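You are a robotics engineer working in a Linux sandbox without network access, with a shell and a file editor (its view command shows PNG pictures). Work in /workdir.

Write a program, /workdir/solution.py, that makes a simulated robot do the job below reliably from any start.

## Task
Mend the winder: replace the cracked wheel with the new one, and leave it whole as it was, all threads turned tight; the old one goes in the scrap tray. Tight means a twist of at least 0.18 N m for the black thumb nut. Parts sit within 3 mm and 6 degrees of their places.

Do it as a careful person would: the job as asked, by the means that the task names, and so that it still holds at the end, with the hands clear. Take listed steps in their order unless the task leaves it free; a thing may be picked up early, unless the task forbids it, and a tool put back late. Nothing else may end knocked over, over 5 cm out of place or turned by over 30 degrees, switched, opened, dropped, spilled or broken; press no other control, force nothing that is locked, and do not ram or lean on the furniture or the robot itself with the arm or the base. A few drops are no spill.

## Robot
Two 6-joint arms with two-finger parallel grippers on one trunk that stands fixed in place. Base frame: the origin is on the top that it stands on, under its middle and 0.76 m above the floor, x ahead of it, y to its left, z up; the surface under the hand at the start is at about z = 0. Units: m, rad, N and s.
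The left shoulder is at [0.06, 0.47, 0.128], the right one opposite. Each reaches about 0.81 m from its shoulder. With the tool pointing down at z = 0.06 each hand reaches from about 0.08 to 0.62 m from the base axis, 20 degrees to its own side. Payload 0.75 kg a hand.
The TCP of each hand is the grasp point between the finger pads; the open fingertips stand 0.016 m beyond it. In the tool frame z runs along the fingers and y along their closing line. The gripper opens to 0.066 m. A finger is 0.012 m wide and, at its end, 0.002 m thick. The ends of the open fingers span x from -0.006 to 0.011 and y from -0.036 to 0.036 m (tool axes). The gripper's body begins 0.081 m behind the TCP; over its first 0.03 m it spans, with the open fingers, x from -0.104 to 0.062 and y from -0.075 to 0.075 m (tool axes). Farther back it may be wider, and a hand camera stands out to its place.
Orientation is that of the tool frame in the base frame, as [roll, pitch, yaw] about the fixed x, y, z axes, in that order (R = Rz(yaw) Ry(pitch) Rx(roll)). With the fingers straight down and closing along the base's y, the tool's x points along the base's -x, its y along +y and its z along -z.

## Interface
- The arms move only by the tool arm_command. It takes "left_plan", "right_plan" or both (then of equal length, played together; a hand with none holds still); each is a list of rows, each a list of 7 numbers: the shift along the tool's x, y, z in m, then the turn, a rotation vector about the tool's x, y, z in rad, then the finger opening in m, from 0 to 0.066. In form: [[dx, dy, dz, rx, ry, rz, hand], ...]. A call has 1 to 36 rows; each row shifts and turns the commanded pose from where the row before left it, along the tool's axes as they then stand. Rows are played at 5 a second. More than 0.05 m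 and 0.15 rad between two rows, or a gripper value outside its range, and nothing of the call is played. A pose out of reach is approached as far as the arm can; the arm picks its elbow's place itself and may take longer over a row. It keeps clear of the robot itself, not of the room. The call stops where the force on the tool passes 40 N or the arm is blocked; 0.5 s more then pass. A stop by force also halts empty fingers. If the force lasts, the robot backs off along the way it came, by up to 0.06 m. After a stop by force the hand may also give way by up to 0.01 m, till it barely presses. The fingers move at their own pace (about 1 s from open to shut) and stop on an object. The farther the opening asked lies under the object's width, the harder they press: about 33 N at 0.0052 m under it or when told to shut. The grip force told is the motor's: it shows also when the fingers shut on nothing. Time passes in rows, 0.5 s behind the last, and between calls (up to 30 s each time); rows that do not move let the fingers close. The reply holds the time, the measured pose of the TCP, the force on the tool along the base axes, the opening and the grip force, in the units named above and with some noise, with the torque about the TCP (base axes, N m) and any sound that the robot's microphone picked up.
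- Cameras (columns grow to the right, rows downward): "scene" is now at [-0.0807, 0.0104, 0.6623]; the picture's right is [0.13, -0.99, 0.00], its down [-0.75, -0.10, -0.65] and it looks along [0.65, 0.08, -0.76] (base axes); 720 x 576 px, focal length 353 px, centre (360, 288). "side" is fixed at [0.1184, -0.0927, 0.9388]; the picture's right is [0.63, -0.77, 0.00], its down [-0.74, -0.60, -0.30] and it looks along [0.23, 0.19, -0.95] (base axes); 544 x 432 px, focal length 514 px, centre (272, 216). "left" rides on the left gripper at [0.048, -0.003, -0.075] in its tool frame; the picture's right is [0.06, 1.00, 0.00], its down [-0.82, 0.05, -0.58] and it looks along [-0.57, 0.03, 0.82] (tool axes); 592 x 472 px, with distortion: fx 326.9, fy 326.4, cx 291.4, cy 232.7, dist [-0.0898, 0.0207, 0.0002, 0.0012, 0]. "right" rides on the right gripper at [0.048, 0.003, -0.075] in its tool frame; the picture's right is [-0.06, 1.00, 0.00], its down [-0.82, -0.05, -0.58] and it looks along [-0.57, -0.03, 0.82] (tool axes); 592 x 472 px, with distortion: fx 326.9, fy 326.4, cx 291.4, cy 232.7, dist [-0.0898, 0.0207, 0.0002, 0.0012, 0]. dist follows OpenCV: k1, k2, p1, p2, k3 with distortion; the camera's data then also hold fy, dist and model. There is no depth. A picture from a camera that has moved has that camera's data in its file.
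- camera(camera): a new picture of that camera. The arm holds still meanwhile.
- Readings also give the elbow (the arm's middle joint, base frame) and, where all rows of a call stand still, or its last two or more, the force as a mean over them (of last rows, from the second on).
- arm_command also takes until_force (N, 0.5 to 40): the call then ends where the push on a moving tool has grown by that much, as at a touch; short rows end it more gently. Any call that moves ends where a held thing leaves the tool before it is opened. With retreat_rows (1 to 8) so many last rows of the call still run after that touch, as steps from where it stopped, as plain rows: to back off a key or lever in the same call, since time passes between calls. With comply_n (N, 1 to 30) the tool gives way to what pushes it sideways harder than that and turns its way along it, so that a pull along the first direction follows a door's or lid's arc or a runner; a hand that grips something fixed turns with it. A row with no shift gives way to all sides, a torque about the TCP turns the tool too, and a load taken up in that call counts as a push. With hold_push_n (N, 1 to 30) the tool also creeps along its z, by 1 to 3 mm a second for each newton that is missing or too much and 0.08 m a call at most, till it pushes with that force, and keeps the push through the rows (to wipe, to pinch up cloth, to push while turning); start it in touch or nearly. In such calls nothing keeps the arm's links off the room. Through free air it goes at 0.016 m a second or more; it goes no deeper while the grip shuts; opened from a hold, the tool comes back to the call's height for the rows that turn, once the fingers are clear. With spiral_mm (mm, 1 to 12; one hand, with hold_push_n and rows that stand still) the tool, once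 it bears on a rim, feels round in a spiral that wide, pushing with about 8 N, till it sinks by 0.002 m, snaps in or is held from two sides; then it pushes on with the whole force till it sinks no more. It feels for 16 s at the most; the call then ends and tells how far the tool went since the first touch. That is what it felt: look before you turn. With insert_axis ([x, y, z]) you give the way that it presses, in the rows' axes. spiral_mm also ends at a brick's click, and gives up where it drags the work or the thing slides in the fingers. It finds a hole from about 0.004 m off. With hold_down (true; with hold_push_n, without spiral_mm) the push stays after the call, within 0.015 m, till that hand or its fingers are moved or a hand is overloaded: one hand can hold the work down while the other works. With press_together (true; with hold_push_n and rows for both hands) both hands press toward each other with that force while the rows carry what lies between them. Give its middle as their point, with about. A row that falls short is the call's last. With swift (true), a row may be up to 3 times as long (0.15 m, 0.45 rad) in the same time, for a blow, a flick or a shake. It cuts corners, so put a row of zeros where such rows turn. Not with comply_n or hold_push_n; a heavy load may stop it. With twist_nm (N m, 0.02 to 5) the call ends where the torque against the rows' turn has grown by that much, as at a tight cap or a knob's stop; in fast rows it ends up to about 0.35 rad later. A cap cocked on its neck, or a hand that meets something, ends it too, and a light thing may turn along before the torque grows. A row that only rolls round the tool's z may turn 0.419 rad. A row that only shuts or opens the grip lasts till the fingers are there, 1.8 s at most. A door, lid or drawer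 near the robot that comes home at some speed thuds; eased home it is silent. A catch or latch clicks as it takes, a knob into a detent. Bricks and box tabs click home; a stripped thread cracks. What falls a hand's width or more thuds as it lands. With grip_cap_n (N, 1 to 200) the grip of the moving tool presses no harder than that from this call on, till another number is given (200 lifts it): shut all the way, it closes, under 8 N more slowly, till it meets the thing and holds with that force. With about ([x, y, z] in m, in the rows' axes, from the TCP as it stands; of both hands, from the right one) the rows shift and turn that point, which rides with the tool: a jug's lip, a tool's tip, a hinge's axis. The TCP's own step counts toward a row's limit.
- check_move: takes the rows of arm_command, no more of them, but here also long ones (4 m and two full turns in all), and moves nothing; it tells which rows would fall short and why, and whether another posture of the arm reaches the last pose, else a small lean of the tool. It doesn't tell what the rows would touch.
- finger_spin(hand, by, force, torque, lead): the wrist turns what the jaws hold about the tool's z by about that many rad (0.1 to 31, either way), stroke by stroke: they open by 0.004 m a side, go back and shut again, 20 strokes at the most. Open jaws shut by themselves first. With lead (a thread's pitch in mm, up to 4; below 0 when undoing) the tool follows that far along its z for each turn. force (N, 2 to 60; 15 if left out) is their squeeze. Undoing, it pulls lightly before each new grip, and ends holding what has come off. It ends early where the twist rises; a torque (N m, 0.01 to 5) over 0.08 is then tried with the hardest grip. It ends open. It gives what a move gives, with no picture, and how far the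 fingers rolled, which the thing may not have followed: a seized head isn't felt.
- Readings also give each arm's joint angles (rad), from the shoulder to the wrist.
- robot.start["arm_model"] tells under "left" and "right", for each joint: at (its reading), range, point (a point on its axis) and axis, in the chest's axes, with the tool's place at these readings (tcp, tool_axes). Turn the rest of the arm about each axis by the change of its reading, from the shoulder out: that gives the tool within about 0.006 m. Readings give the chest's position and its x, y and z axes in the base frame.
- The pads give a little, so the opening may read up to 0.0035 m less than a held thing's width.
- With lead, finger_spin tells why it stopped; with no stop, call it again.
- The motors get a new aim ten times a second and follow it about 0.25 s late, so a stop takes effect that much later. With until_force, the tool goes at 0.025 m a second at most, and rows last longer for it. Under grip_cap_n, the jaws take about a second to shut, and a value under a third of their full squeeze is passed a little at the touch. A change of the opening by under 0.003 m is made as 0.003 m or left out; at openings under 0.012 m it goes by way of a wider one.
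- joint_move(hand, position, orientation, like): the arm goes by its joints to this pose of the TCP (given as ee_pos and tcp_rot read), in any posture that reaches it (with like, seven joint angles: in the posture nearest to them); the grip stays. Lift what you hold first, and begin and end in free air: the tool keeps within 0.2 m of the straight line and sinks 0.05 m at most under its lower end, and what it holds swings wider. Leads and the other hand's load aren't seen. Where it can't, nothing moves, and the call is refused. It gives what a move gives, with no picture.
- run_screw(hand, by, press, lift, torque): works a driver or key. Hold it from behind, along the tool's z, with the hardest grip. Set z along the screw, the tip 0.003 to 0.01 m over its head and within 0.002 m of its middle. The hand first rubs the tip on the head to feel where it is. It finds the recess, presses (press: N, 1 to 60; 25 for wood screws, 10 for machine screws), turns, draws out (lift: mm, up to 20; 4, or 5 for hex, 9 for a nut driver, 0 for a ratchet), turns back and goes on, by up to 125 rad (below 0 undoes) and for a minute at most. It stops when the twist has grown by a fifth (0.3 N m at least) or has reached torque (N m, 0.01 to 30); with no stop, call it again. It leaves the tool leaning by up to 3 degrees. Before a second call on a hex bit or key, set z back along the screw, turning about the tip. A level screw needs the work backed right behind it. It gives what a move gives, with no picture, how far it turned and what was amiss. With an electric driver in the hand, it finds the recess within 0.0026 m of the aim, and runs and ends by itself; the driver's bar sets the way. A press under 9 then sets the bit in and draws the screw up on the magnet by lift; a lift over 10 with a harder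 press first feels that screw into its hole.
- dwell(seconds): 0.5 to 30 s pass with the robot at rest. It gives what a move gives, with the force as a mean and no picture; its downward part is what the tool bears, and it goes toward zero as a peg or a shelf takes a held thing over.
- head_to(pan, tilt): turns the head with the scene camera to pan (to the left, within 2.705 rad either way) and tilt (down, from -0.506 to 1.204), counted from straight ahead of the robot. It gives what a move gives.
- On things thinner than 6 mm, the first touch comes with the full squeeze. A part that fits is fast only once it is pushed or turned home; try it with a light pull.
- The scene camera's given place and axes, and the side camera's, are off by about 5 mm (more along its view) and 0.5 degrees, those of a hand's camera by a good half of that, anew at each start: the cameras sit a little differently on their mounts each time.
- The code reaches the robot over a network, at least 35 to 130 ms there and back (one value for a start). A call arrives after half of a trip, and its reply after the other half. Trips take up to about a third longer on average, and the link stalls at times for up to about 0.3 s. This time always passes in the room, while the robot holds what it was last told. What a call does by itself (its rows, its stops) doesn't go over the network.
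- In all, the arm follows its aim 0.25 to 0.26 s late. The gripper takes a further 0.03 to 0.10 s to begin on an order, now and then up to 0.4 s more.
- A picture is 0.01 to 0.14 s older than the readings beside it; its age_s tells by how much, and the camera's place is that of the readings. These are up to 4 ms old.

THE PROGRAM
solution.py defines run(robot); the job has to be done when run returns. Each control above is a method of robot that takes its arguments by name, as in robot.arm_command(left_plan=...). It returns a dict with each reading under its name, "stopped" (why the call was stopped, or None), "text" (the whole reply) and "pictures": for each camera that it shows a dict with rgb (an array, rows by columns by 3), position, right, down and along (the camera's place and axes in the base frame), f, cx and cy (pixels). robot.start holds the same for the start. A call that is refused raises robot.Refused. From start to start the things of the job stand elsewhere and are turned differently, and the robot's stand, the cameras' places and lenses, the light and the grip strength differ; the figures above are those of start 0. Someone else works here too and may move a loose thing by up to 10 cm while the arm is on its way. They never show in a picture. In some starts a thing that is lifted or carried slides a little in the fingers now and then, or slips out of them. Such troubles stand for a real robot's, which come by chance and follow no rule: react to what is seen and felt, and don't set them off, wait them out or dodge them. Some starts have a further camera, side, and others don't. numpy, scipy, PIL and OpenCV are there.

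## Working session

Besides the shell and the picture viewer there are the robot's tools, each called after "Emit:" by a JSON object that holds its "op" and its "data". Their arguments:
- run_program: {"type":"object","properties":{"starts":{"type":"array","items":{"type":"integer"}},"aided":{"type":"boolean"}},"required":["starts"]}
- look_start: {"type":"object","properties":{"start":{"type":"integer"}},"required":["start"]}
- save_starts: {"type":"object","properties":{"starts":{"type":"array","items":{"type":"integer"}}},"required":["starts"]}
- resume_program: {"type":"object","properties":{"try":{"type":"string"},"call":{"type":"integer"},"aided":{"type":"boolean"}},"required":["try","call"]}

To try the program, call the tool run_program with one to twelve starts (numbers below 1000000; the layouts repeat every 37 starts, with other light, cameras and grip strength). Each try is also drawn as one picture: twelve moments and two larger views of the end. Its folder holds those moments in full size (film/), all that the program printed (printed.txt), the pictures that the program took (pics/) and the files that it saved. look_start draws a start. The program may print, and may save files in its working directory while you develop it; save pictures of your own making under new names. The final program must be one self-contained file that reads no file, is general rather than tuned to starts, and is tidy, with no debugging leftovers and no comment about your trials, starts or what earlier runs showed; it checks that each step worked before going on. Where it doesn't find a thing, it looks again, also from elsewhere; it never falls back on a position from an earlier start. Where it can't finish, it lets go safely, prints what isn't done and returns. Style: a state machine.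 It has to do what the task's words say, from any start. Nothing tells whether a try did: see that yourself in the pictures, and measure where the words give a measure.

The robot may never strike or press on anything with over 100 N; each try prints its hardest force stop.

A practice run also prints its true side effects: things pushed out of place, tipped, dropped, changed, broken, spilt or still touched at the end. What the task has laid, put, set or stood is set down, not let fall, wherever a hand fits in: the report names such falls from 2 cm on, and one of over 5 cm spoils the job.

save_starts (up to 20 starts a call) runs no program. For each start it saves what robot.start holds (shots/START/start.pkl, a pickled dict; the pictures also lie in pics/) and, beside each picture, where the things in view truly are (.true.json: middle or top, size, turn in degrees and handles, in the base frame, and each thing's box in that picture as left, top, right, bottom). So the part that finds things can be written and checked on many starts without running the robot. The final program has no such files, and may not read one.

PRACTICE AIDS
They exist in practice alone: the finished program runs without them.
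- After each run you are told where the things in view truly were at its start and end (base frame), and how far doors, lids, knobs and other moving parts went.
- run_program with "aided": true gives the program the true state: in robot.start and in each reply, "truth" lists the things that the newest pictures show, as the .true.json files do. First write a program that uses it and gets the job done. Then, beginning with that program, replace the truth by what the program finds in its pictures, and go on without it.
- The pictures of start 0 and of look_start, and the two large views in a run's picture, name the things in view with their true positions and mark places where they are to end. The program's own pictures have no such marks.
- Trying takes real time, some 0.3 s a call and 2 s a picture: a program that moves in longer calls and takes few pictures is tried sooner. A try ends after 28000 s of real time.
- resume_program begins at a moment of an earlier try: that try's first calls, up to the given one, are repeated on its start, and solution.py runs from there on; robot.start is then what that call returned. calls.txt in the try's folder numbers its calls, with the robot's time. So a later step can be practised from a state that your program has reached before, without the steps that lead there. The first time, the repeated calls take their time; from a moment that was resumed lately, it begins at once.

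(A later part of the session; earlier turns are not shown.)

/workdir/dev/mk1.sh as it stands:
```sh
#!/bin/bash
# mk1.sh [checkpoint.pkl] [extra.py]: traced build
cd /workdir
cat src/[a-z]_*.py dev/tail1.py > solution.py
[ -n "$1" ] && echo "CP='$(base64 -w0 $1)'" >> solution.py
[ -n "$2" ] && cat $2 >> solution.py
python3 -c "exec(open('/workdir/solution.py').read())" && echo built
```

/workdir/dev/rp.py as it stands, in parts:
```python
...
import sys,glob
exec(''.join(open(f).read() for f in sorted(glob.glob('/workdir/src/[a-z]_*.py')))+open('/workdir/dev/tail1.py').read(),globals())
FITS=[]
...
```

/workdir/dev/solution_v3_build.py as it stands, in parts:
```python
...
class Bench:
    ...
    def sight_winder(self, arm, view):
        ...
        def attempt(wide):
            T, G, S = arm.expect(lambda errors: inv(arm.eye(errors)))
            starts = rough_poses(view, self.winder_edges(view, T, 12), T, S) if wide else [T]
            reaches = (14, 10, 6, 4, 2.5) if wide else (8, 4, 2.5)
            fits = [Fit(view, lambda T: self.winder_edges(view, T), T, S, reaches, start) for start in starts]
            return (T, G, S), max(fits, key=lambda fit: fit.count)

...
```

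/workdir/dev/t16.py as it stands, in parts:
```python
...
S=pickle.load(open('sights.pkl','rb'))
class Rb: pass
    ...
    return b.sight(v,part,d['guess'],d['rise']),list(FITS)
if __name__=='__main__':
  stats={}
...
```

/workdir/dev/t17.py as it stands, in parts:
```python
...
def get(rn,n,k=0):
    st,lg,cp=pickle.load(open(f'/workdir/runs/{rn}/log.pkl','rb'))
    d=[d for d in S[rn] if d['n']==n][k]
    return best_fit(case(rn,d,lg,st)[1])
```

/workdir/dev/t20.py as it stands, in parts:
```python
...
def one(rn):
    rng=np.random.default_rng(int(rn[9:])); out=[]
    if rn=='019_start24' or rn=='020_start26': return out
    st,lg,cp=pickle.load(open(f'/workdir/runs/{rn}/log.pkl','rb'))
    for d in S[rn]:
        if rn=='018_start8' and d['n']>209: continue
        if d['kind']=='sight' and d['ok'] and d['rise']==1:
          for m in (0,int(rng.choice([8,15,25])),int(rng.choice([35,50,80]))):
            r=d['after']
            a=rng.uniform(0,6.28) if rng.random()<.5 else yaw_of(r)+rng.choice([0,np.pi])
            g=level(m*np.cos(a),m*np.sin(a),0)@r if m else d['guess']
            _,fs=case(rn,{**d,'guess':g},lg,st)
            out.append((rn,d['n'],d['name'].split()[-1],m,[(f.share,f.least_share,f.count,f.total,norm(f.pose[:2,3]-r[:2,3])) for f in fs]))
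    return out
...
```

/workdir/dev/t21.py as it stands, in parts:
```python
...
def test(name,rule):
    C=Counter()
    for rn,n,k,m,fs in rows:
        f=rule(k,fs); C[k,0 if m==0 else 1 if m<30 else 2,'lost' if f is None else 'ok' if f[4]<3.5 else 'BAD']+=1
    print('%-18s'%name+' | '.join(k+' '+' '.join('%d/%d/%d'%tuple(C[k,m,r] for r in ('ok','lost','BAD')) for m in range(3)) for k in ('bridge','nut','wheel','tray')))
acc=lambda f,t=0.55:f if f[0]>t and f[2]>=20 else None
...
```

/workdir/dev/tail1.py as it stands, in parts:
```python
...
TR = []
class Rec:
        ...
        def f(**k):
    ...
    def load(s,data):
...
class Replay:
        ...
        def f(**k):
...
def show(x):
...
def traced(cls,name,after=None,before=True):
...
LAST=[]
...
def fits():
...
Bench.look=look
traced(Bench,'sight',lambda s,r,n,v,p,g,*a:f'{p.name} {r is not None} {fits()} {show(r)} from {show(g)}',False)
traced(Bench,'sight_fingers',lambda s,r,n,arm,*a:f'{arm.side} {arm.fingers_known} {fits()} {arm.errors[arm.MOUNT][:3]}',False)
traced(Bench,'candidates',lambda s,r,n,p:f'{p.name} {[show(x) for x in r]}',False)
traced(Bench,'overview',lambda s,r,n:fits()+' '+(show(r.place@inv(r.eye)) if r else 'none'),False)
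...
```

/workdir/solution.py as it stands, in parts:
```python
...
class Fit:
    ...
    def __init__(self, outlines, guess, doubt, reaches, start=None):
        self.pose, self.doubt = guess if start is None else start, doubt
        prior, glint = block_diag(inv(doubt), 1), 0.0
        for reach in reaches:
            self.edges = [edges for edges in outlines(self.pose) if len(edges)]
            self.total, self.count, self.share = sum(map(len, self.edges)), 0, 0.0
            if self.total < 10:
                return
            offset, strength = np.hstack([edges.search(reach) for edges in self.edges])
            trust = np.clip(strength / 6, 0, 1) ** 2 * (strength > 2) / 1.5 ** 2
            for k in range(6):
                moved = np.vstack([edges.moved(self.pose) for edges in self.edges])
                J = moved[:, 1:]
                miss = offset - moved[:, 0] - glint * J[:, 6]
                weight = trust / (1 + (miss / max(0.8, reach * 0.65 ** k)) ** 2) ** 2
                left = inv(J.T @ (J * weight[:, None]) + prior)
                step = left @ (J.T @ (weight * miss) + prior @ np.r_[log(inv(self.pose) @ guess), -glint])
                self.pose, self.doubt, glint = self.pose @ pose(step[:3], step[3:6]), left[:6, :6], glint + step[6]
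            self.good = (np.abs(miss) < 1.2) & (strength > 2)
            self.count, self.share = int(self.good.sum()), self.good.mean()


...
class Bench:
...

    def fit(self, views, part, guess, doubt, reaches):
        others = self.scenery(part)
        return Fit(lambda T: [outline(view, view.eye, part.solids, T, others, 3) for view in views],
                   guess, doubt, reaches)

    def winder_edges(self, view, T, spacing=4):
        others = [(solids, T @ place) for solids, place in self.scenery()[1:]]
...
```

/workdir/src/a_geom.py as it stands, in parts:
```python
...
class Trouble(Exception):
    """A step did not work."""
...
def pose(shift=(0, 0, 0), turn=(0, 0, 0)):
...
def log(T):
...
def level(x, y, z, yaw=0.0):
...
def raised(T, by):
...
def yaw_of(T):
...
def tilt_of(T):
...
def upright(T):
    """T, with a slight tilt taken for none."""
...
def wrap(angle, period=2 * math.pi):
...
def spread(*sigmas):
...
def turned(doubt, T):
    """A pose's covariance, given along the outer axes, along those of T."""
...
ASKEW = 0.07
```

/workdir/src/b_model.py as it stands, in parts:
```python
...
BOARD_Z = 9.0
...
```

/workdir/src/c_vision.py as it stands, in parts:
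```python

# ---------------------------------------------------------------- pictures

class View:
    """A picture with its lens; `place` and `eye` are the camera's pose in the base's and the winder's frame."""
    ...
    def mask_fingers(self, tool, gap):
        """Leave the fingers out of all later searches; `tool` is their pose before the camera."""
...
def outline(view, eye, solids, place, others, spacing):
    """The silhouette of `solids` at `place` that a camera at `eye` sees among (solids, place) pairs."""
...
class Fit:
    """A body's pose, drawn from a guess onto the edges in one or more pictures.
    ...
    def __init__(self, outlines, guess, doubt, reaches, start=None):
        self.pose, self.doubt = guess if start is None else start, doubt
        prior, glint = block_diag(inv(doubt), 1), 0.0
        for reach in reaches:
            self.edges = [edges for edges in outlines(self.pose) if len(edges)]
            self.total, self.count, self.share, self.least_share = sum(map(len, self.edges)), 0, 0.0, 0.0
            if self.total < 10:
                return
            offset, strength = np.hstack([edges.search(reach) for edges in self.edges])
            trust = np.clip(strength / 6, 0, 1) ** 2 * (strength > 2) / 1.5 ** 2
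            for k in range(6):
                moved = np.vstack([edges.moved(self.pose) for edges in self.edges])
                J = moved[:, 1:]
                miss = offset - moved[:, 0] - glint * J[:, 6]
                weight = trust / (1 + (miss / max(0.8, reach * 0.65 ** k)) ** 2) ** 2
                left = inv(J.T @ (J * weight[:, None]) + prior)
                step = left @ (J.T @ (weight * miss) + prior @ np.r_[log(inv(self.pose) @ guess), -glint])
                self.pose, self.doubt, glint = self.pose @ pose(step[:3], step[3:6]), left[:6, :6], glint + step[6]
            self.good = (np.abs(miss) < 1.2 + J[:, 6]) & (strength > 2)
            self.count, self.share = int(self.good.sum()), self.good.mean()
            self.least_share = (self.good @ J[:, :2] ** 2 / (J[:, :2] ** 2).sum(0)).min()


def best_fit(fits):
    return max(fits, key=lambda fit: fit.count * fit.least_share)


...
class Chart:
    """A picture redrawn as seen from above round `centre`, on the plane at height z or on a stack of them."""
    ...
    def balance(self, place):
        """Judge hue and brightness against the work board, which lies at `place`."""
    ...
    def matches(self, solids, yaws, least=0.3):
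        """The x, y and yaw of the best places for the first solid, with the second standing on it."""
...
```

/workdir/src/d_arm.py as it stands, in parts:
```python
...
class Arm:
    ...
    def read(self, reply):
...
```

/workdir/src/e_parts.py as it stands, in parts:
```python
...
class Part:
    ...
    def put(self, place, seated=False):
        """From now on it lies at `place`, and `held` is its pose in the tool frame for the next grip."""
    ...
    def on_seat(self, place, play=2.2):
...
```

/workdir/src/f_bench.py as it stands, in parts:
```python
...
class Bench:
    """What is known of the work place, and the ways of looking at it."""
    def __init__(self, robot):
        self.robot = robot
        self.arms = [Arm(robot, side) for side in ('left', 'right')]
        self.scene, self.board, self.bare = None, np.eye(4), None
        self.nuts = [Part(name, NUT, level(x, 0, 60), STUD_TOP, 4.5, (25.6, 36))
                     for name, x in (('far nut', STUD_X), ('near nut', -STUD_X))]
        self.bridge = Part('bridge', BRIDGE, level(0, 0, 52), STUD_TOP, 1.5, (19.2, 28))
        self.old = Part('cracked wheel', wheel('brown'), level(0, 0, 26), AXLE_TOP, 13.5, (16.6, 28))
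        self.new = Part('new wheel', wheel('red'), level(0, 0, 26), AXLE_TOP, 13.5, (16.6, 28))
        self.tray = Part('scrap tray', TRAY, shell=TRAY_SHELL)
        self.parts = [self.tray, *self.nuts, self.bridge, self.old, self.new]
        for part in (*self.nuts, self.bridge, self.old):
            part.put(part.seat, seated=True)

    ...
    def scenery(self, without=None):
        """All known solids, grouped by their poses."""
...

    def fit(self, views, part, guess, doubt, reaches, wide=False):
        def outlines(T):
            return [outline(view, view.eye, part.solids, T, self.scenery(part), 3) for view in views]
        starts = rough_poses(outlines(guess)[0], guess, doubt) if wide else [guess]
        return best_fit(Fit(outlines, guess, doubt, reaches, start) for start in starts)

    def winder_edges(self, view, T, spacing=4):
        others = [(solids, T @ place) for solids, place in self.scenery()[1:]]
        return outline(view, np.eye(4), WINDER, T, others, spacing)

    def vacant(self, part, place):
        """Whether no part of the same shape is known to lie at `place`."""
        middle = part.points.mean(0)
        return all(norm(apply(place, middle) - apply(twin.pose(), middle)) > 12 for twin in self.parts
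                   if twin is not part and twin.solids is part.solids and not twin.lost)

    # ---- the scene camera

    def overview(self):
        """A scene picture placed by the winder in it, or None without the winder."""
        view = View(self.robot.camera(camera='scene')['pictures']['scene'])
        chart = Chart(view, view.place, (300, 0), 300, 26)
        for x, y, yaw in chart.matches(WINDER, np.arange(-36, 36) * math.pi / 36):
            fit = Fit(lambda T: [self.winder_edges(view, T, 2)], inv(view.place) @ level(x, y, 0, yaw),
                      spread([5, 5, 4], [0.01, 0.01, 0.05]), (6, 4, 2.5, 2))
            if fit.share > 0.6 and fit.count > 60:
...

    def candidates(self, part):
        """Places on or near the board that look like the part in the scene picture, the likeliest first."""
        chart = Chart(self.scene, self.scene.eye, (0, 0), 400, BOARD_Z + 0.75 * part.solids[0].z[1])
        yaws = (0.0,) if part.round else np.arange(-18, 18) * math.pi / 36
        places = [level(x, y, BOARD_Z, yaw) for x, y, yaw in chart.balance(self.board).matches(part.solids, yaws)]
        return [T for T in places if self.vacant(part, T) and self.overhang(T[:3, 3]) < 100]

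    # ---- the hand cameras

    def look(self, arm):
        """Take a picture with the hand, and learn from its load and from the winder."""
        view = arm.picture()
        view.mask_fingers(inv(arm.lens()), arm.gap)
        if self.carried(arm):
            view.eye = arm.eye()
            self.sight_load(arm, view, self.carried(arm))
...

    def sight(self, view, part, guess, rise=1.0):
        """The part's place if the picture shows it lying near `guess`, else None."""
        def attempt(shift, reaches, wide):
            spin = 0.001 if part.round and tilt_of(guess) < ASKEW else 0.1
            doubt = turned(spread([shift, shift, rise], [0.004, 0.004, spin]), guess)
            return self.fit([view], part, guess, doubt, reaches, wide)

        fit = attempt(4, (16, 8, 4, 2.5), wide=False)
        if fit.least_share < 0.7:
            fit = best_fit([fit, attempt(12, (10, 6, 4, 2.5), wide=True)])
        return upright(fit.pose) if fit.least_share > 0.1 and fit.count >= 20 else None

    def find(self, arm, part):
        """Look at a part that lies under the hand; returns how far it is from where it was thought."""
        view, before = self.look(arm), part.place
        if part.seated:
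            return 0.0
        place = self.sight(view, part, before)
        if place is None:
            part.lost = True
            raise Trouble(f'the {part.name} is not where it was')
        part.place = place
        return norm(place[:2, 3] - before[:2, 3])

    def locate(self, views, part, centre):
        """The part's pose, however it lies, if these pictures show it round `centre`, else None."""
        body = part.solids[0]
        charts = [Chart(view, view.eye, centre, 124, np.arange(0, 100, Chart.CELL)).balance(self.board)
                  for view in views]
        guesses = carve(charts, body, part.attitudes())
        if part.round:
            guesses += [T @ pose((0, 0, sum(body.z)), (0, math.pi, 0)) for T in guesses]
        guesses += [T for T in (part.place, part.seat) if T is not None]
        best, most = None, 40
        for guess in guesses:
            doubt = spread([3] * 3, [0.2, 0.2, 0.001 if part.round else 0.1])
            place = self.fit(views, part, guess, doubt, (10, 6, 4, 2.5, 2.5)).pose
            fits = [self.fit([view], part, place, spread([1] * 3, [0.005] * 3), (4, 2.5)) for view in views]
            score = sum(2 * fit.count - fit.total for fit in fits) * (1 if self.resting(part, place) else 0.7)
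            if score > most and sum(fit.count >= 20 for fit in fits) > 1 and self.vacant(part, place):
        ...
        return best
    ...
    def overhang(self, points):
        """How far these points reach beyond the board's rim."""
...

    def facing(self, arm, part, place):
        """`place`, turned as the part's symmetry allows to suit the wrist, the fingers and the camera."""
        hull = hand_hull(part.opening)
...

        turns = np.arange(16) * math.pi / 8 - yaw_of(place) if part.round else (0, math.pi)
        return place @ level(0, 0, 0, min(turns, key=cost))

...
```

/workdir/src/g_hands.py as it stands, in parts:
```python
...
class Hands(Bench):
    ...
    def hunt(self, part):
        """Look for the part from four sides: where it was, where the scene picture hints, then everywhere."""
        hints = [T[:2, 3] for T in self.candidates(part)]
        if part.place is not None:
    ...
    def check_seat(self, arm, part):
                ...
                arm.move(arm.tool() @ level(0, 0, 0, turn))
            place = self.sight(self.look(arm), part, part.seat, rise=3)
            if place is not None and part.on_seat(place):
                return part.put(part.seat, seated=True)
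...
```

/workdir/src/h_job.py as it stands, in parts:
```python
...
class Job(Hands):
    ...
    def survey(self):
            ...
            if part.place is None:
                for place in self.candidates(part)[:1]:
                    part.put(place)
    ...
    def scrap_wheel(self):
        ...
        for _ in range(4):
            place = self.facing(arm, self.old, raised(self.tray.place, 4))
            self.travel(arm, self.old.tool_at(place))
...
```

View /workdir/dev/a.png

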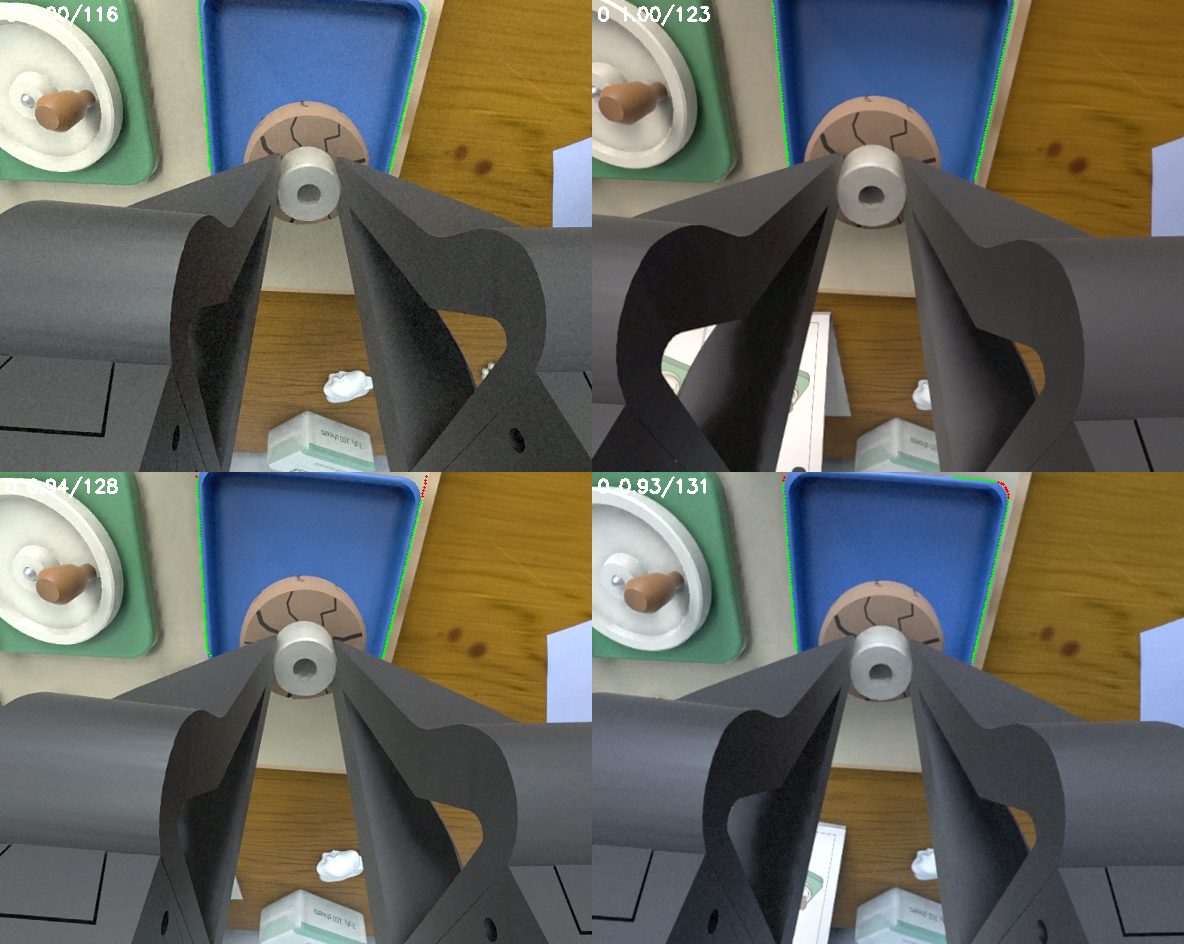

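```bash
cd /workdir; python3 - <<'EOF'
p='src/c_vision.py'; s=open(p).read()
s=s.replace('''            self.least_share = (self.good @ J[:, :2] ** 2 / (J[:, :2] ** 2).sum(0)).min()
''','')
s=s.replace("self.total, self.count, self.share, self.least_share = sum(map(len, self.edges)), 0, 0.0, 0.0","self.total, self.count, self.share = sum(map(len, self.edges)), 0, 0.0")
s=s.replace("key=lambda fit: fit.count * fit.least_share)","key=lambda fit: fit.count)")
open(p,'w').write(s)
p='src/f_bench.py'; s=open(p).read()
i=s.index("    def fit(self, views"); j=s.index("    def winder_edges")
s=s[:i]+'''    def fit(self, views, part, guess, doubt, reaches):
        others = self.scenery(part)
        return Fit(lambda T: [outline(view, view.eye, part.solids, T, others, 3) for view in views],
                   guess, doubt, reaches)

'''+s[j:]
i=s.index("    def candidates(self"); j=s.index("    # ---- the hand cameras")
s=s[:i]+s[j:]
s=s.replace('''    # ---- the scene camera
''','''    def candidates(self, view, part, centre=(0, 0), half=400):
        """Places on or near the board where the part seems to stand in this picture, the likeliest first."""
        chart = Chart(view, view.eye, centre, half, BOARD_Z + 0.75 * part.solids[0].z[1]).balance(self.board)
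        yaws = (0.0,) if part.round else np.arange(-18, 18) * math.pi / 36
        before = 0.0 if part.place is None else yaw_of(part.place)
        places = [level(x, y, BOARD_Z, before + wrap(yaw, math.pi) if part.round else before + wrap(yaw - before, math.pi))
                  for x, y, yaw in chart.matches(part.solids, yaws)]
        return [T for T in places if self.vacant(part, T) and self.overhang(T[:3, 3]) < 100]

    # ---- the scene camera
''').replace("before + wrap(yaw, math.pi) if part.round else before + wrap(yaw - before, math.pi))\n                  for","before + wrap(yaw, math.pi))\n                  for").replace("before + wrap(yaw, math.pi))\n                  for x, y, yaw in chart.matches(part.solids, yaws)]","yaw) for x, y, yaw in chart.matches(part.solids, yaws + before)]").replace("yaws = (0.0,) if part.round else np.arange(-18, 18) * math.pi / 36","yaws = np.zeros(1) if part.round else np.arange(-18, 18) * math.pi / 36")
i=s.index("    def sight(self, view"); j=s.index("    def locate(")
s=s[:i]+'''    def sight(self, view, part, guess, rise=1.0):
        """The part's outline fitted near `guess`, lying as it does there."""
        spin = 0.001 if part.round and tilt_of(guess) < ASKEW else 0.1
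        doubt = turned(spread([4, 4, rise], [0.004, 0.004, spin]), guess)
        fit = self.fit([view], part, guess, doubt, (16, 8, 4, 2.5))
        fit.share *= fit.count >= 20
        return fit

    def find(self, arm, part):
        """Look at a part that lies under the hand; returns how far it is from where it was thought."""
        view, before = self.look(arm), part.place
        if part.seated:
            return 0.0
        fit = self.sight(view, part, before)
        if fit.share < 0.9 and tilt_of(before) < ASKEW:
            for guess in self.candidates(view, part, before[:2, 3], 140)[:3]:
                other = self.sight(view, part, guess)
                if other.share > max(fit.share + 0.04, 0.7) and other.count > 0.7 * fit.count:
                    fit = other
        if fit.share < 0.55:
            part.lost = True
            raise Trouble(f'the {part.name} is not where it was')
        part.place = upright(fit.pose)
        return norm(part.place[:2, 3] - before[:2, 3])

'''+s[j:]
s=s.replace('''    def facing(self, arm, part, place):
        """`place`, turned as the part's symmetry allows to suit the wrist, the fingers and the camera."""''','''    def facing(self, arm, part, place, turns=None):
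        """`place`, turned as the part's symmetry allows or by one of `turns`, to suit wrist, fingers and camera."""''')
s=s.replace('''        turns = np.arange(16) * math.pi / 8 - yaw_of(place) if part.round else (0, math.pi)
        return place''','''        if turns is None:
            turns = np.arange(16) * math.pi / 8 - yaw_of(place) if part.round else (0, math.pi)
        return place''')
open(p,'w').write(s)
p='src/g_hands.py'; s=open(p).read()
s=s.replace("self.candidates(part)]","self.candidates(self.scene, part)]")
s=s.replace('''            place = self.sight(self.look(arm), part, part.seat, rise=3)
            if place is not None and part.on_seat(place):''','''            fit = self.sight(self.look(arm), part, part.seat, rise=3)
            if fit.share > 0.55 and part.on_seat(fit.pose):''')
open(p,'w').write(s)
p='src/h_job.py'; s=open(p).read()
s=s.replace("self.candidates(part)[:1]","self.candidates(view, part)[:1]")
s=s.replace("place = self.facing(arm, self.old, raised(self.tray.place, 4))","# Turned toward a corner of the tray, the camera sees two of its walls.\n            place = self.facing(arm, self.old, raised(self.tray.place, 4), np.arange(1, 8, 2) * math.pi / 4)")
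open(p,'w').write(s)
p='dev/tail1.py'; s=open(p).read()
s=s.replace("f'{p.name} {r is not None} {fits()} {show(r)} from {show(g)}'","f'{p.name} {fits()} {show(r.pose)} from {show(g)}'")
s=s.replace("traced(Bench,'candidates',lambda s,r,n,p:","traced(Bench,'candidates',lambda s,r,n,v,p,*a:")
open(p,'w').write(s)
EOF
grep -n "def candidates" -A9 src/f_bench.py
cd dev; cat > t23.py <<'EOF'
exec(open('t17.py').read())
__name__='__main__'
from multiprocessing import Pool
from collections import Counter
def one(rn):
    rng=np.random.default_rng(int(rn[9:])); out=[]
    if rn=='019_start24' or rn=='020_start26': return out
    st,lg,cp=pickle.load(open(f'/workdir/runs/{rn}/log.pkl','rb'))
    for d in S[rn]:
        if rn=='018_start8' and d['n']>209: continue
        if d['kind']=='sight' and d['ok'] and d['rise']==1 and d['name']!='scrap tray' and (d['name']=='bridge' or rng.random()<.5):
          rb=Rb(); rb.start=st; b=Bench(rb); b.board=d['board']
          pic=lg[d['n']-1][2]['pictures'][d['side']]
          v=View({**pic,'rgb':cv2.imdecode(pic['rgb'],1)}); v.mask_fingers(inv(d['lens']),d['gap']); v.eye=d['tool']@d['lens']
          b.look=lambda arm:v
          for m in (0,int(rng.choice([8,15,25])),int(rng.choice([35,50,80]))):
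            r=d['after']
            a=rng.uniform(0,6.28) if rng.random()<.5 else yaw_of(r)+rng.choice([0,np.pi])
            g=level(m*np.cos(a),m*np.sin(a),0)@r if m else d['guess']
            for p in b.parts: p.put(d['parts'][p.name]); p.lost=p.place is None
            part=[p for p in b.parts if p.name==d['name']][0]; part.put(g)
            FITS.clear(); LAST.clear(); TR.clear()
            try: b.find(None,part); e=norm(part.place[:2,3]-r[:2,3])
            except Trouble: e=None
            out.append((rn,d['n'],d['name'].split()[-1],m,e,[(round(float(f.share),2),f.count,round(norm(f.pose[:2,3]-r[:2,3]))) for f in FITS]))
    return out
with Pool(2) as p: rows=sum(p.map(one,list(S)),[])
C=Counter()
for rn,n,k,m,e,fs in rows:
    res='lost' if e is None else 'ok' if e<3.5 else 'BAD'
    C[k,0 if m==0 else 1 if m<30 else 2,res]+=1
    if res=='BAD' or (m==0 and res!='ok'): print(rn,n,k,m,res,fs)
print(' | '.join(k+' '+' '.join('%d/%d/%d'%tuple(C[k,m,r] for r in ('ok','lost','BAD')) for m in range(3)) for k in ('bridge','nut','wheel')))
EOF
time OMP_NUM_THREADS=1 python3 t23.py
```

```text
51:    def candidates(self, view, part, centre=(0, 0), half=400):
52-        """Places on or near the board where the part seems to stand in this picture, the likeliest first."""
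53-        chart = Chart(view, view.eye, centre, half, BOARD_Z + 0.75 * part.solids[0].z[1]).balance(self.board)
54-        yaws = np.zeros(1) if part.round else np.arange(-18, 18) * math.pi / 36
55-        before = 0.0 if part.place is None else yaw_of(part.place)
56-        places = [level(x, y, BOARD_Z, yaw) for x, y, yaw in chart.matches(part.solids, yaws + before)]
57-        return [T for T in places if self.vacant(part, T) and self.overhang(T[:3, 3]) < 100]
58-
59-    # ---- the scene camera
60-
020_start24 190 bridge 35 BAD [(0.66, 105, 40), (0.69, 137, 0), (0.7, 86, 55)]
020_start32 146 bridge 80 BAD [(0.58, 52, 82)]
020_start34 214 bridge 50 BAD [(0.6, 130, 56), (0.62, 135, 56), (0.69, 92, 3)]
bridge 110/0/0 105/5/0 103/4/3 | nut 94/0/0 92/2/0 90/4/0 | wheel 61/0/0 61/0/0 61/0/0
real	1m25.753s
user	2m47.326s
sys	0m1.053s
```

```bash
cd /workdir; sed -i 's/max(fit.share + 0.04, 0.7) and/max(fit.share + 0.02, 0.65) and/' src/f_bench.py; dev/mk1.sh; cat dev/odd.py
```

```text
built
import sys,re,glob,numpy as np
for d in sys.argv[1:]:
  for run in sorted(glob.glob(f'/workdir/runs/{d}*')):
    print('##',run.split('/')[-1]); held=None; last=''; rubs=0; jumps=[]; shares=[]
    try: lines=open(run+'/trace.txt').read().split('\n')
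    except FileNotFoundError: continue
    for l in lines:
        v=[np.array(x.split(),float) for x in re.findall(r'\[([-\d. ]+)\]',l)]
        odd=False
        if 'TROUBLE' in l or '!!' in l or 'REFUSED' in l or 'failed' in l: odd=True
        if 'carry_off' in l: held=None
        if ' look ' in l and 'failed' not in l:
            if 'held' in l:
                h=np.r_[v[2],v[3]]
                if held is not None and np.abs(h-held).max()>1.0 or np.abs(v[3]).max()>2.5 or np.abs(v[2]).max()>4.5: odd=True
                held=h
            if np.abs(v[0]).max()>2.5 and 'gap 6' not in l: odd=True
        if 'sight:' in l and ('False' in l or np.abs(v[0]-v[1]).max()>4): odd=True
        if 'candidates' in l and int(l.split()[0])>5: odd=True
        if 'line_up' in l and int(l.split()[3])>7: odd=True
        if 'rub:' in l and ' 3 at' not in l: odd=True
        if odd and 'joints allow' not in l: print(l[:200])
```

Emit:
{"op": "run_program", "data": {"starts": [26,28,32,33,8]}}

```text
start 26: the program ran to its end; ended at 890 s after 621 calls; force stops 0; side effects: none; picture: runs/021_start26/film.png
truly, at the start (base frame, m): crank wheel middle [0.315, 0.061, 0.047], turned -90.0 degrees; winder spindle middle [0.315, -0.033, 0.046], turned -90.0 degrees; teal bobbin middle [0.315, -0.033, 0.056], turned -90.0 degrees; teal cotton reel middle [0.315, -0.088, 0.046], turned -90.0 degrees; new wheel middle [0.295, -0.185, 0.022], turned -90.0 degrees; steel bridge middle [0.315, 0.0, 0.056], turned -90.0 degrees; black thumb nut middle [0.274, 0.0, 0.067], turned -90.0 degrees; black thumb nut middle [0.356, 0.0, 0.067], turned -90.0 degrees; cracked wheel middle [0.315, 0.0, 0.039], turned -90.0 degrees; scrap tray top [0.32, 0.195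, 0.013], turned -90.0 degrees; bobbin winder middle [0.315, 0.0, 0.042], turned -90.0 degrees; beige work board middle [0.34, 0.0, 0.012], turned -90.0 degrees; scrap tray middle [0.32, 0.195, 0.02], turned -90.0 degrees; leaflet middle [0.603, -0.136, 0.133], turned -90.0 degrees; wrist strap middle [0.276, -0.43, 0.002]; bottle cap middle [0.659, 0.355, 0.185], turned -78.0 degrees
truly, at the end (base frame, m): crank wheel middle [0.315, 0.061, 0.047], turned -90.0 degrees; winder spindle middle [0.315, -0.032, 0.046], turned -90.0 degrees; teal bobbin middle [0.315, -0.032, 0.056], turned -90.0 degrees; teal cotton reel middle [0.315, -0.087, 0.046], turned -90.0 degrees; new wheel middle [0.315, 0.001, 0.039], turned 66.0 degrees; steel bridge middle [0.316, 0.001, 0.056], turned -90.0 degrees; black thumb nut middle [0.274, 0.001, 0.067], turned 58.0 degrees; black thumb nut middle [0.356, 0.0, 0.067], turned 165.0 degrees; cracked wheel middle [0.316, 0.198, 0.026], turned 45.0 degrees; scrap tray top [0.32, 0.195, 0.013], turned -90.0 degrees; wrist strap middle [0.276, -0.43, 0.002]; charging cable plug middle [0.325, -0.448, 0.003], turned -54.0 degrees; scrap tray middle [0.32, 0.195, 0.02], turned -90.0 degrees; power bank middle [0.361, -0.515, 0.012], turned -101.0 degrees; handwritten list middle [0.394, 0.477, 0.0], its own corners [[0.267, 0.492, 0.0], [0.338, 0.362, 0.0], [0.522, 0.463, 0.0], [0.451, 0.592, 0.0]], 100% lying open; charging cable middle [0.465, -0.509, 0.014]
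truly, parts that move: blue door tag turns from -35 (shut) to 35 (open) degrees: -0 at the start, -0 to -0 on the way, -0 at the end
The far nut is tight, at about 0.32 N m.
The near nut is tight, at about 0.36 N m.
The winder is mended and the cracked wheel lies in the scrap tray.

start 28: the program ran to its end; ended at 848 s after 597 calls; force stops 0; side effects: none; picture: runs/021_start28/film.png
truly, at the start (base frame, m): crank wheel middle [0.315, 0.061, 0.047], turned -90.0 degrees; winder spindle middle [0.315, -0.033, 0.046], turned -90.0 degrees; teal bobbin middle [0.315, -0.033, 0.056], turned -90.0 degrees; teal cotton reel middle [0.315, -0.088, 0.046], turned -90.0 degrees; new wheel middle [0.295, -0.185, 0.022], turned -90.0 degrees; steel bridge middle [0.315, 0.0, 0.056], turned -90.0 degrees; black thumb nut middle [0.274, 0.0, 0.067], turned -90.0 degrees; black thumb nut middle [0.356, 0.0, 0.067], turned -90.0 degrees; cracked wheel middle [0.315, 0.0, 0.039], turned -90.0 degrees; scrap tray top [0.32, 0.195, 0.013], turned -90.0 degrees; scrap tray middle [0.32, 0.195, 0.02], turned -90.0 degrees; bobbin winder middle [0.315, 0.0, 0.042], turned -90.0 degrees; beige work board middle [0.34, 0.0, 0.012], turned -90.0 degrees; leaflet middle [0.628, -0.028, 0.133], turned -93.0 degrees; wrist strap middle [0.276, -0.43, 0.002]; crumpled tissue middle [0.618, 0.271, 0.008], its own corners [[0.61, 0.295, 0.0], [0.6, 0.259, 0.0], [0.626, 0.251, 0.0], [0.641, 0.287, 0.0]], 56% lying open
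truly, at the end (base frame, m): crank wheel middle [0.315, 0.061, 0.047], turned -91.0 degrees; winder spindle middle [0.314, -0.033, 0.046], turned -91.0 degrees; teal bobbin middle [0.314, -0.033, 0.056], turned -91.0 degrees; teal cotton reel middle [0.313, -0.088, 0.046], turned -91.0 degrees; new wheel middle [0.314, 0.0, 0.039], turned 67.0 degrees; steel bridge middle [0.314, 0.001, 0.056], turned -91.0 degrees; black thumb nut middle [0.273, 0.001, 0.067], turned 50.0 degrees; black thumb nut middle [0.355, 0.0, 0.067], turned -132.0 degrees; cracked wheel middle [0.315, 0.196, 0.026], turned 45.0 degrees; scrap tray top [0.32, 0.195, 0.013], turned -90.0 degrees; wrist strap middle [0.276, -0.43, 0.002]; charging cable plug middle [0.325, -0.448, 0.003], turned -54.0 degrees; scrap tray middle [0.32, 0.195, 0.02], turned -90.0 degrees; power bank middle [0.361, -0.515, 0.012], turned -101.0 degrees; handwritten list middle [0.394, 0.477, 0.0], its own corners [[0.267, 0.491, 0.0], [0.338, 0.362, 0.0], [0.522, 0.462, 0.0], [0.451, 0.592, 0.0]], 100% lying open; charging cable middle [0.465, -0.509, 0.014]
The far nut is tight, at about 0.29 N m.
The near nut is tight, at about 0.33 N m.
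The winder is mended and the cracked wheel lies in the scrap tray.

start 32: the program ran to its end; ended at 905 s after 605 calls; force stops 0; side effects: none; picture: runs/021_start32/film.png
truly, at the start (base frame, m): crank wheel middle [0.315, 0.061, 0.047], turned -90.0 degrees; winder spindle middle [0.315, -0.033, 0.046], turned -90.0 degrees; teal bobbin middle [0.315, -0.033, 0.056], turned -90.0 degrees; teal cotton reel middle [0.315, -0.088, 0.046], turned -90.0 degrees; new wheel middle [0.295, -0.185, 0.022], turned -90.0 degrees; steel bridge middle [0.315, 0.0, 0.056], turned -90.0 degrees; black thumb nut middle [0.274, 0.0, 0.067], turned -90.0 degrees; black thumb nut middle [0.356, 0.0, 0.067], turned -90.0 degrees; cracked wheel middle [0.315, 0.0, 0.039], turned -90.0 degrees; scrap tray top [0.32, 0.195, 0.013], turned -90.0 degrees; scrap tray middle [0.32, 0.195, 0.02], turned -90.0 degrees; bobbin winder middle [0.315, 0.0, 0.042], turned -90.0 degrees; beige work board middle [0.34, 0.0, 0.012], turned -90.0 degrees; sewing thread middle [0.263, -0.217, 0.0]; bottle cap middle [0.659, 0.355, 0.185], turned -78.0 degrees; crumpled tissue middle [0.618, 0.271, 0.008], its own corners [[0.61, 0.295, 0.0], [0.6, 0.259, 0.0], [0.626, 0.251, 0.0], [0.641, 0.287, 0.0]], 56% lying open
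truly, at the end (base frame, m): crank wheel middle [0.314, 0.062, 0.047], turned -90.0 degrees; winder spindle middle [0.315, -0.032, 0.046], turned -90.0 degrees; teal bobbin middle [0.315, -0.032, 0.056], turned -90.0 degrees; teal cotton reel middle [0.315, -0.087, 0.046], turned -90.0 degrees; new wheel middle [0.315, 0.001, 0.039], turned 67.0 degrees; steel bridge middle [0.314, 0.001, 0.056], turned -90.0 degrees; black thumb nut middle [0.274, 0.001, 0.067], turned 85.0 degrees; black thumb nut middle [0.356, 0.001, 0.067], turned 167.0 degrees; cracked wheel middle [0.317, 0.195, 0.026], turned 45.0 degrees; scrap tray top [0.32, 0.195, 0.013], turned -90.0 degrees; wrist strap middle [0.276, -0.43, 0.002]; charging cable plug middle [0.325, -0.448, 0.003], turned -54.0 degrees; sewing thread middle [0.263, -0.217, 0.0]; scrap tray middle [0.32, 0.195, 0.02], turned -90.0 degrees; power bank middle [0.361, -0.515, 0.012], turned -101.0 degrees; handwritten list middle [0.394, 0.477, 0.0], its own corners [[0.267, 0.491, 0.0], [0.338, 0.362, 0.0], [0.522, 0.462, 0.0], [0.451, 0.592, 0.0]], 100% lying open
truly, parts that move: blue door tag turns from -35 (shut) to 35 (open) degrees: -0 at the start, -0 to -0 on the way, -0 at the end
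The far nut is tight, at about 0.27 N m.
The near nut is tight, at about 0.29 N m.
The winder is mended and the cracked wheel lies in the scrap tray.

start 33: the program ran to its end; ended at 949 s after 658 calls; force stops 0; side effects: none; picture: runs/021_start33/film.png
truly, at the start (base frame, m): crank wheel middle [0.315, 0.061, 0.047], turned -90.0 degrees; winder spindle middle [0.315, -0.033, 0.046], turned -90.0 degrees; teal bobbin middle [0.315, -0.033, 0.056], turned -90.0 degrees; teal cotton reel middle [0.315, -0.088, 0.046], turned -90.0 degrees; new wheel middle [0.295, -0.185, 0.022], turned -90.0 degrees; steel bridge middle [0.315, 0.0, 0.056], turned -90.0 degrees; black thumb nut middle [0.274, 0.0, 0.067], turned -90.0 degrees; black thumb nut middle [0.356, 0.0, 0.067], turned -90.0 degrees; cracked wheel middle [0.315, 0.0, 0.039], turned -90.0 degrees; scrap tray top [0.32, 0.195, 0.013], turned -90.0 degrees; scrap tray middle [0.32, 0.195, 0.02], turned -90.0 degrees; bobbin winder middle [0.315, 0.0, 0.042], turned -90.0 degrees; beige work board middle [0.34, 0.0, 0.012], turned -90.0 degrees; leaflet middle [0.627, -0.073, 0.133], turned -88.0 degrees; wrist strap middle [0.276, -0.43, 0.002]; crumpled tissue middle [0.618, 0.271, 0.008], its own corners [[0.61, 0.295, 0.0], [0.6, 0.259, 0.0], [0.626, 0.251, 0.0], [0.641, 0.287, 0.0]], 56% lying open
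truly, at the end (base frame, m): crank wheel middle [0.315, 0.061, 0.047], turned -90.0 degrees; winder spindle middle [0.315, -0.033, 0.046], turned -90.0 degrees; teal bobbin middle [0.315, -0.033, 0.056], turned -90.0 degrees; teal cotton reel middle [0.316, -0.088, 0.046], turned -90.0 degrees; new wheel middle [0.315, 0.0, 0.039], turned 69.0 degrees; steel bridge middle [0.316, 0.001, 0.056], turned -90.0 degrees; black thumb nut middle [0.274, 0.0, 0.067], turned 70.0 degrees; black thumb nut middle [0.356, 0.0, 0.067], turned 154.0 degrees; cracked wheel middle [0.314, 0.195, 0.026], turned 46.0 degrees; scrap tray top [0.32, 0.195, 0.013], turned -90.0 degrees; wrist strap middle [0.276, -0.43, 0.002]; charging cable plug middle [0.325, -0.448, 0.003], turned -54.0 degrees; scrap tray middle [0.32, 0.195, 0.02], turned -90.0 degrees; power bank middle [0.361, -0.515, 0.012], turned -101.0 degrees; handwritten list middle [0.394, 0.477, 0.0], its own corners [[0.267, 0.491, 0.0], [0.338, 0.362, 0.0], [0.522, 0.462, 0.0], [0.451, 0.592, 0.0]], 100% lying open; charging cable middle [0.465, -0.509, 0.014]
truly, parts that move: blue door tag turns from -35 (shut) to 35 (open) degrees: -0 at the start, -0 to -0 on the way, -0 at the end
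The far nut is tight, at about 0.32 N m.
The near nut is tight, at about 0.33 N m.
The winder is mended and the cracked wheel lies in the scrap tray.

start 8: the program ran to its end; ended at 967 s after 642 calls; force stops 0; side effects: none; picture: runs/021_start8/film.png
truly, at the start (base frame, m): crank wheel middle [0.315, 0.061, 0.047], turned -90.0 degrees; winder spindle middle [0.315, -0.033, 0.046], turned -90.0 degrees; teal bobbin middle [0.315, -0.033, 0.056], turned -90.0 degrees; teal cotton reel middle [0.315, -0.088, 0.046], turned -90.0 degrees; new wheel middle [0.295, -0.185, 0.022], turned -90.0 degrees; steel bridge middle [0.315, 0.0, 0.056], turned -90.0 degrees; black thumb nut middle [0.274, 0.0, 0.067], turned -90.0 degrees; black thumb nut middle [0.356, 0.0, 0.067], turned -90.0 degrees; cracked wheel middle [0.315, 0.0, 0.039], turned -90.0 degrees; scrap tray top [0.32, 0.195, 0.013], turned -90.0 degrees; bobbin winder middle [0.315, 0.0, 0.042], turned -90.0 degrees; beige work board middle [0.34, 0.0, 0.012], turned -90.0 degrees; scrap tray middle [0.32, 0.195, 0.02], turned -90.0 degrees; leaflet middle [0.643, -0.057, 0.133], turned -76.0 degrees; wrist strap middle [0.276, -0.43, 0.002]; charging cable plug middle [0.325, -0.448, 0.003], turned -54.0 degrees
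truly, at the end (base frame, m): crank wheel middle [0.314, 0.061, 0.047], turned -90.0 degrees; winder spindle middle [0.314, -0.032, 0.046], turned -90.0 degrees; teal bobbin middle [0.314, -0.032, 0.056], turned -90.0 degrees; teal cotton reel middle [0.314, -0.088, 0.046], turned -90.0 degrees; new wheel middle [0.314, 0.0, 0.039], turned 67.0 degrees; steel bridge middle [0.314, 0.0, 0.056], turned 90.0 degrees; black thumb nut middle [0.273, 0.0, 0.067], turned -12.0 degrees; black thumb nut middle [0.355, 0.0, 0.067], turned -150.0 degrees; cracked wheel middle [0.313, 0.195, 0.026], turned 46.0 degrees; scrap tray top [0.32, 0.195, 0.013], turned -90.0 degrees; wrist strap middle [0.276, -0.43, 0.002]; charging cable plug middle [0.325, -0.448, 0.003], turned -54.0 degrees; scrap tray middle [0.32, 0.195, 0.02], turned -90.0 degrees; power bank middle [0.361, -0.515, 0.012], turned -101.0 degrees; handwritten list middle [0.394, 0.477, 0.0], its own corners [[0.267, 0.491, 0.0], [0.338, 0.362, 0.0], [0.522, 0.462, 0.0], [0.451, 0.592, 0.0]], 100% lying open; charging cable middle [0.465, -0.509, 0.014]
truly, parts that move: blue door tag turns from -35 (shut) to 35 (open) degrees: -0 at the start, -0 to -0 on the way, -0 at the end
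Setback in lift_bridge: the left arm was stopped: stopped in row 7 (left hand): the held thing left the tool; the commanded pose is now the measured one.
The far nut is tight, at about 0.33 N m.
The near nut is tight, at about 0.36 N m.
The winder is mended and the cracked wheel lies in the scrap tray.
```

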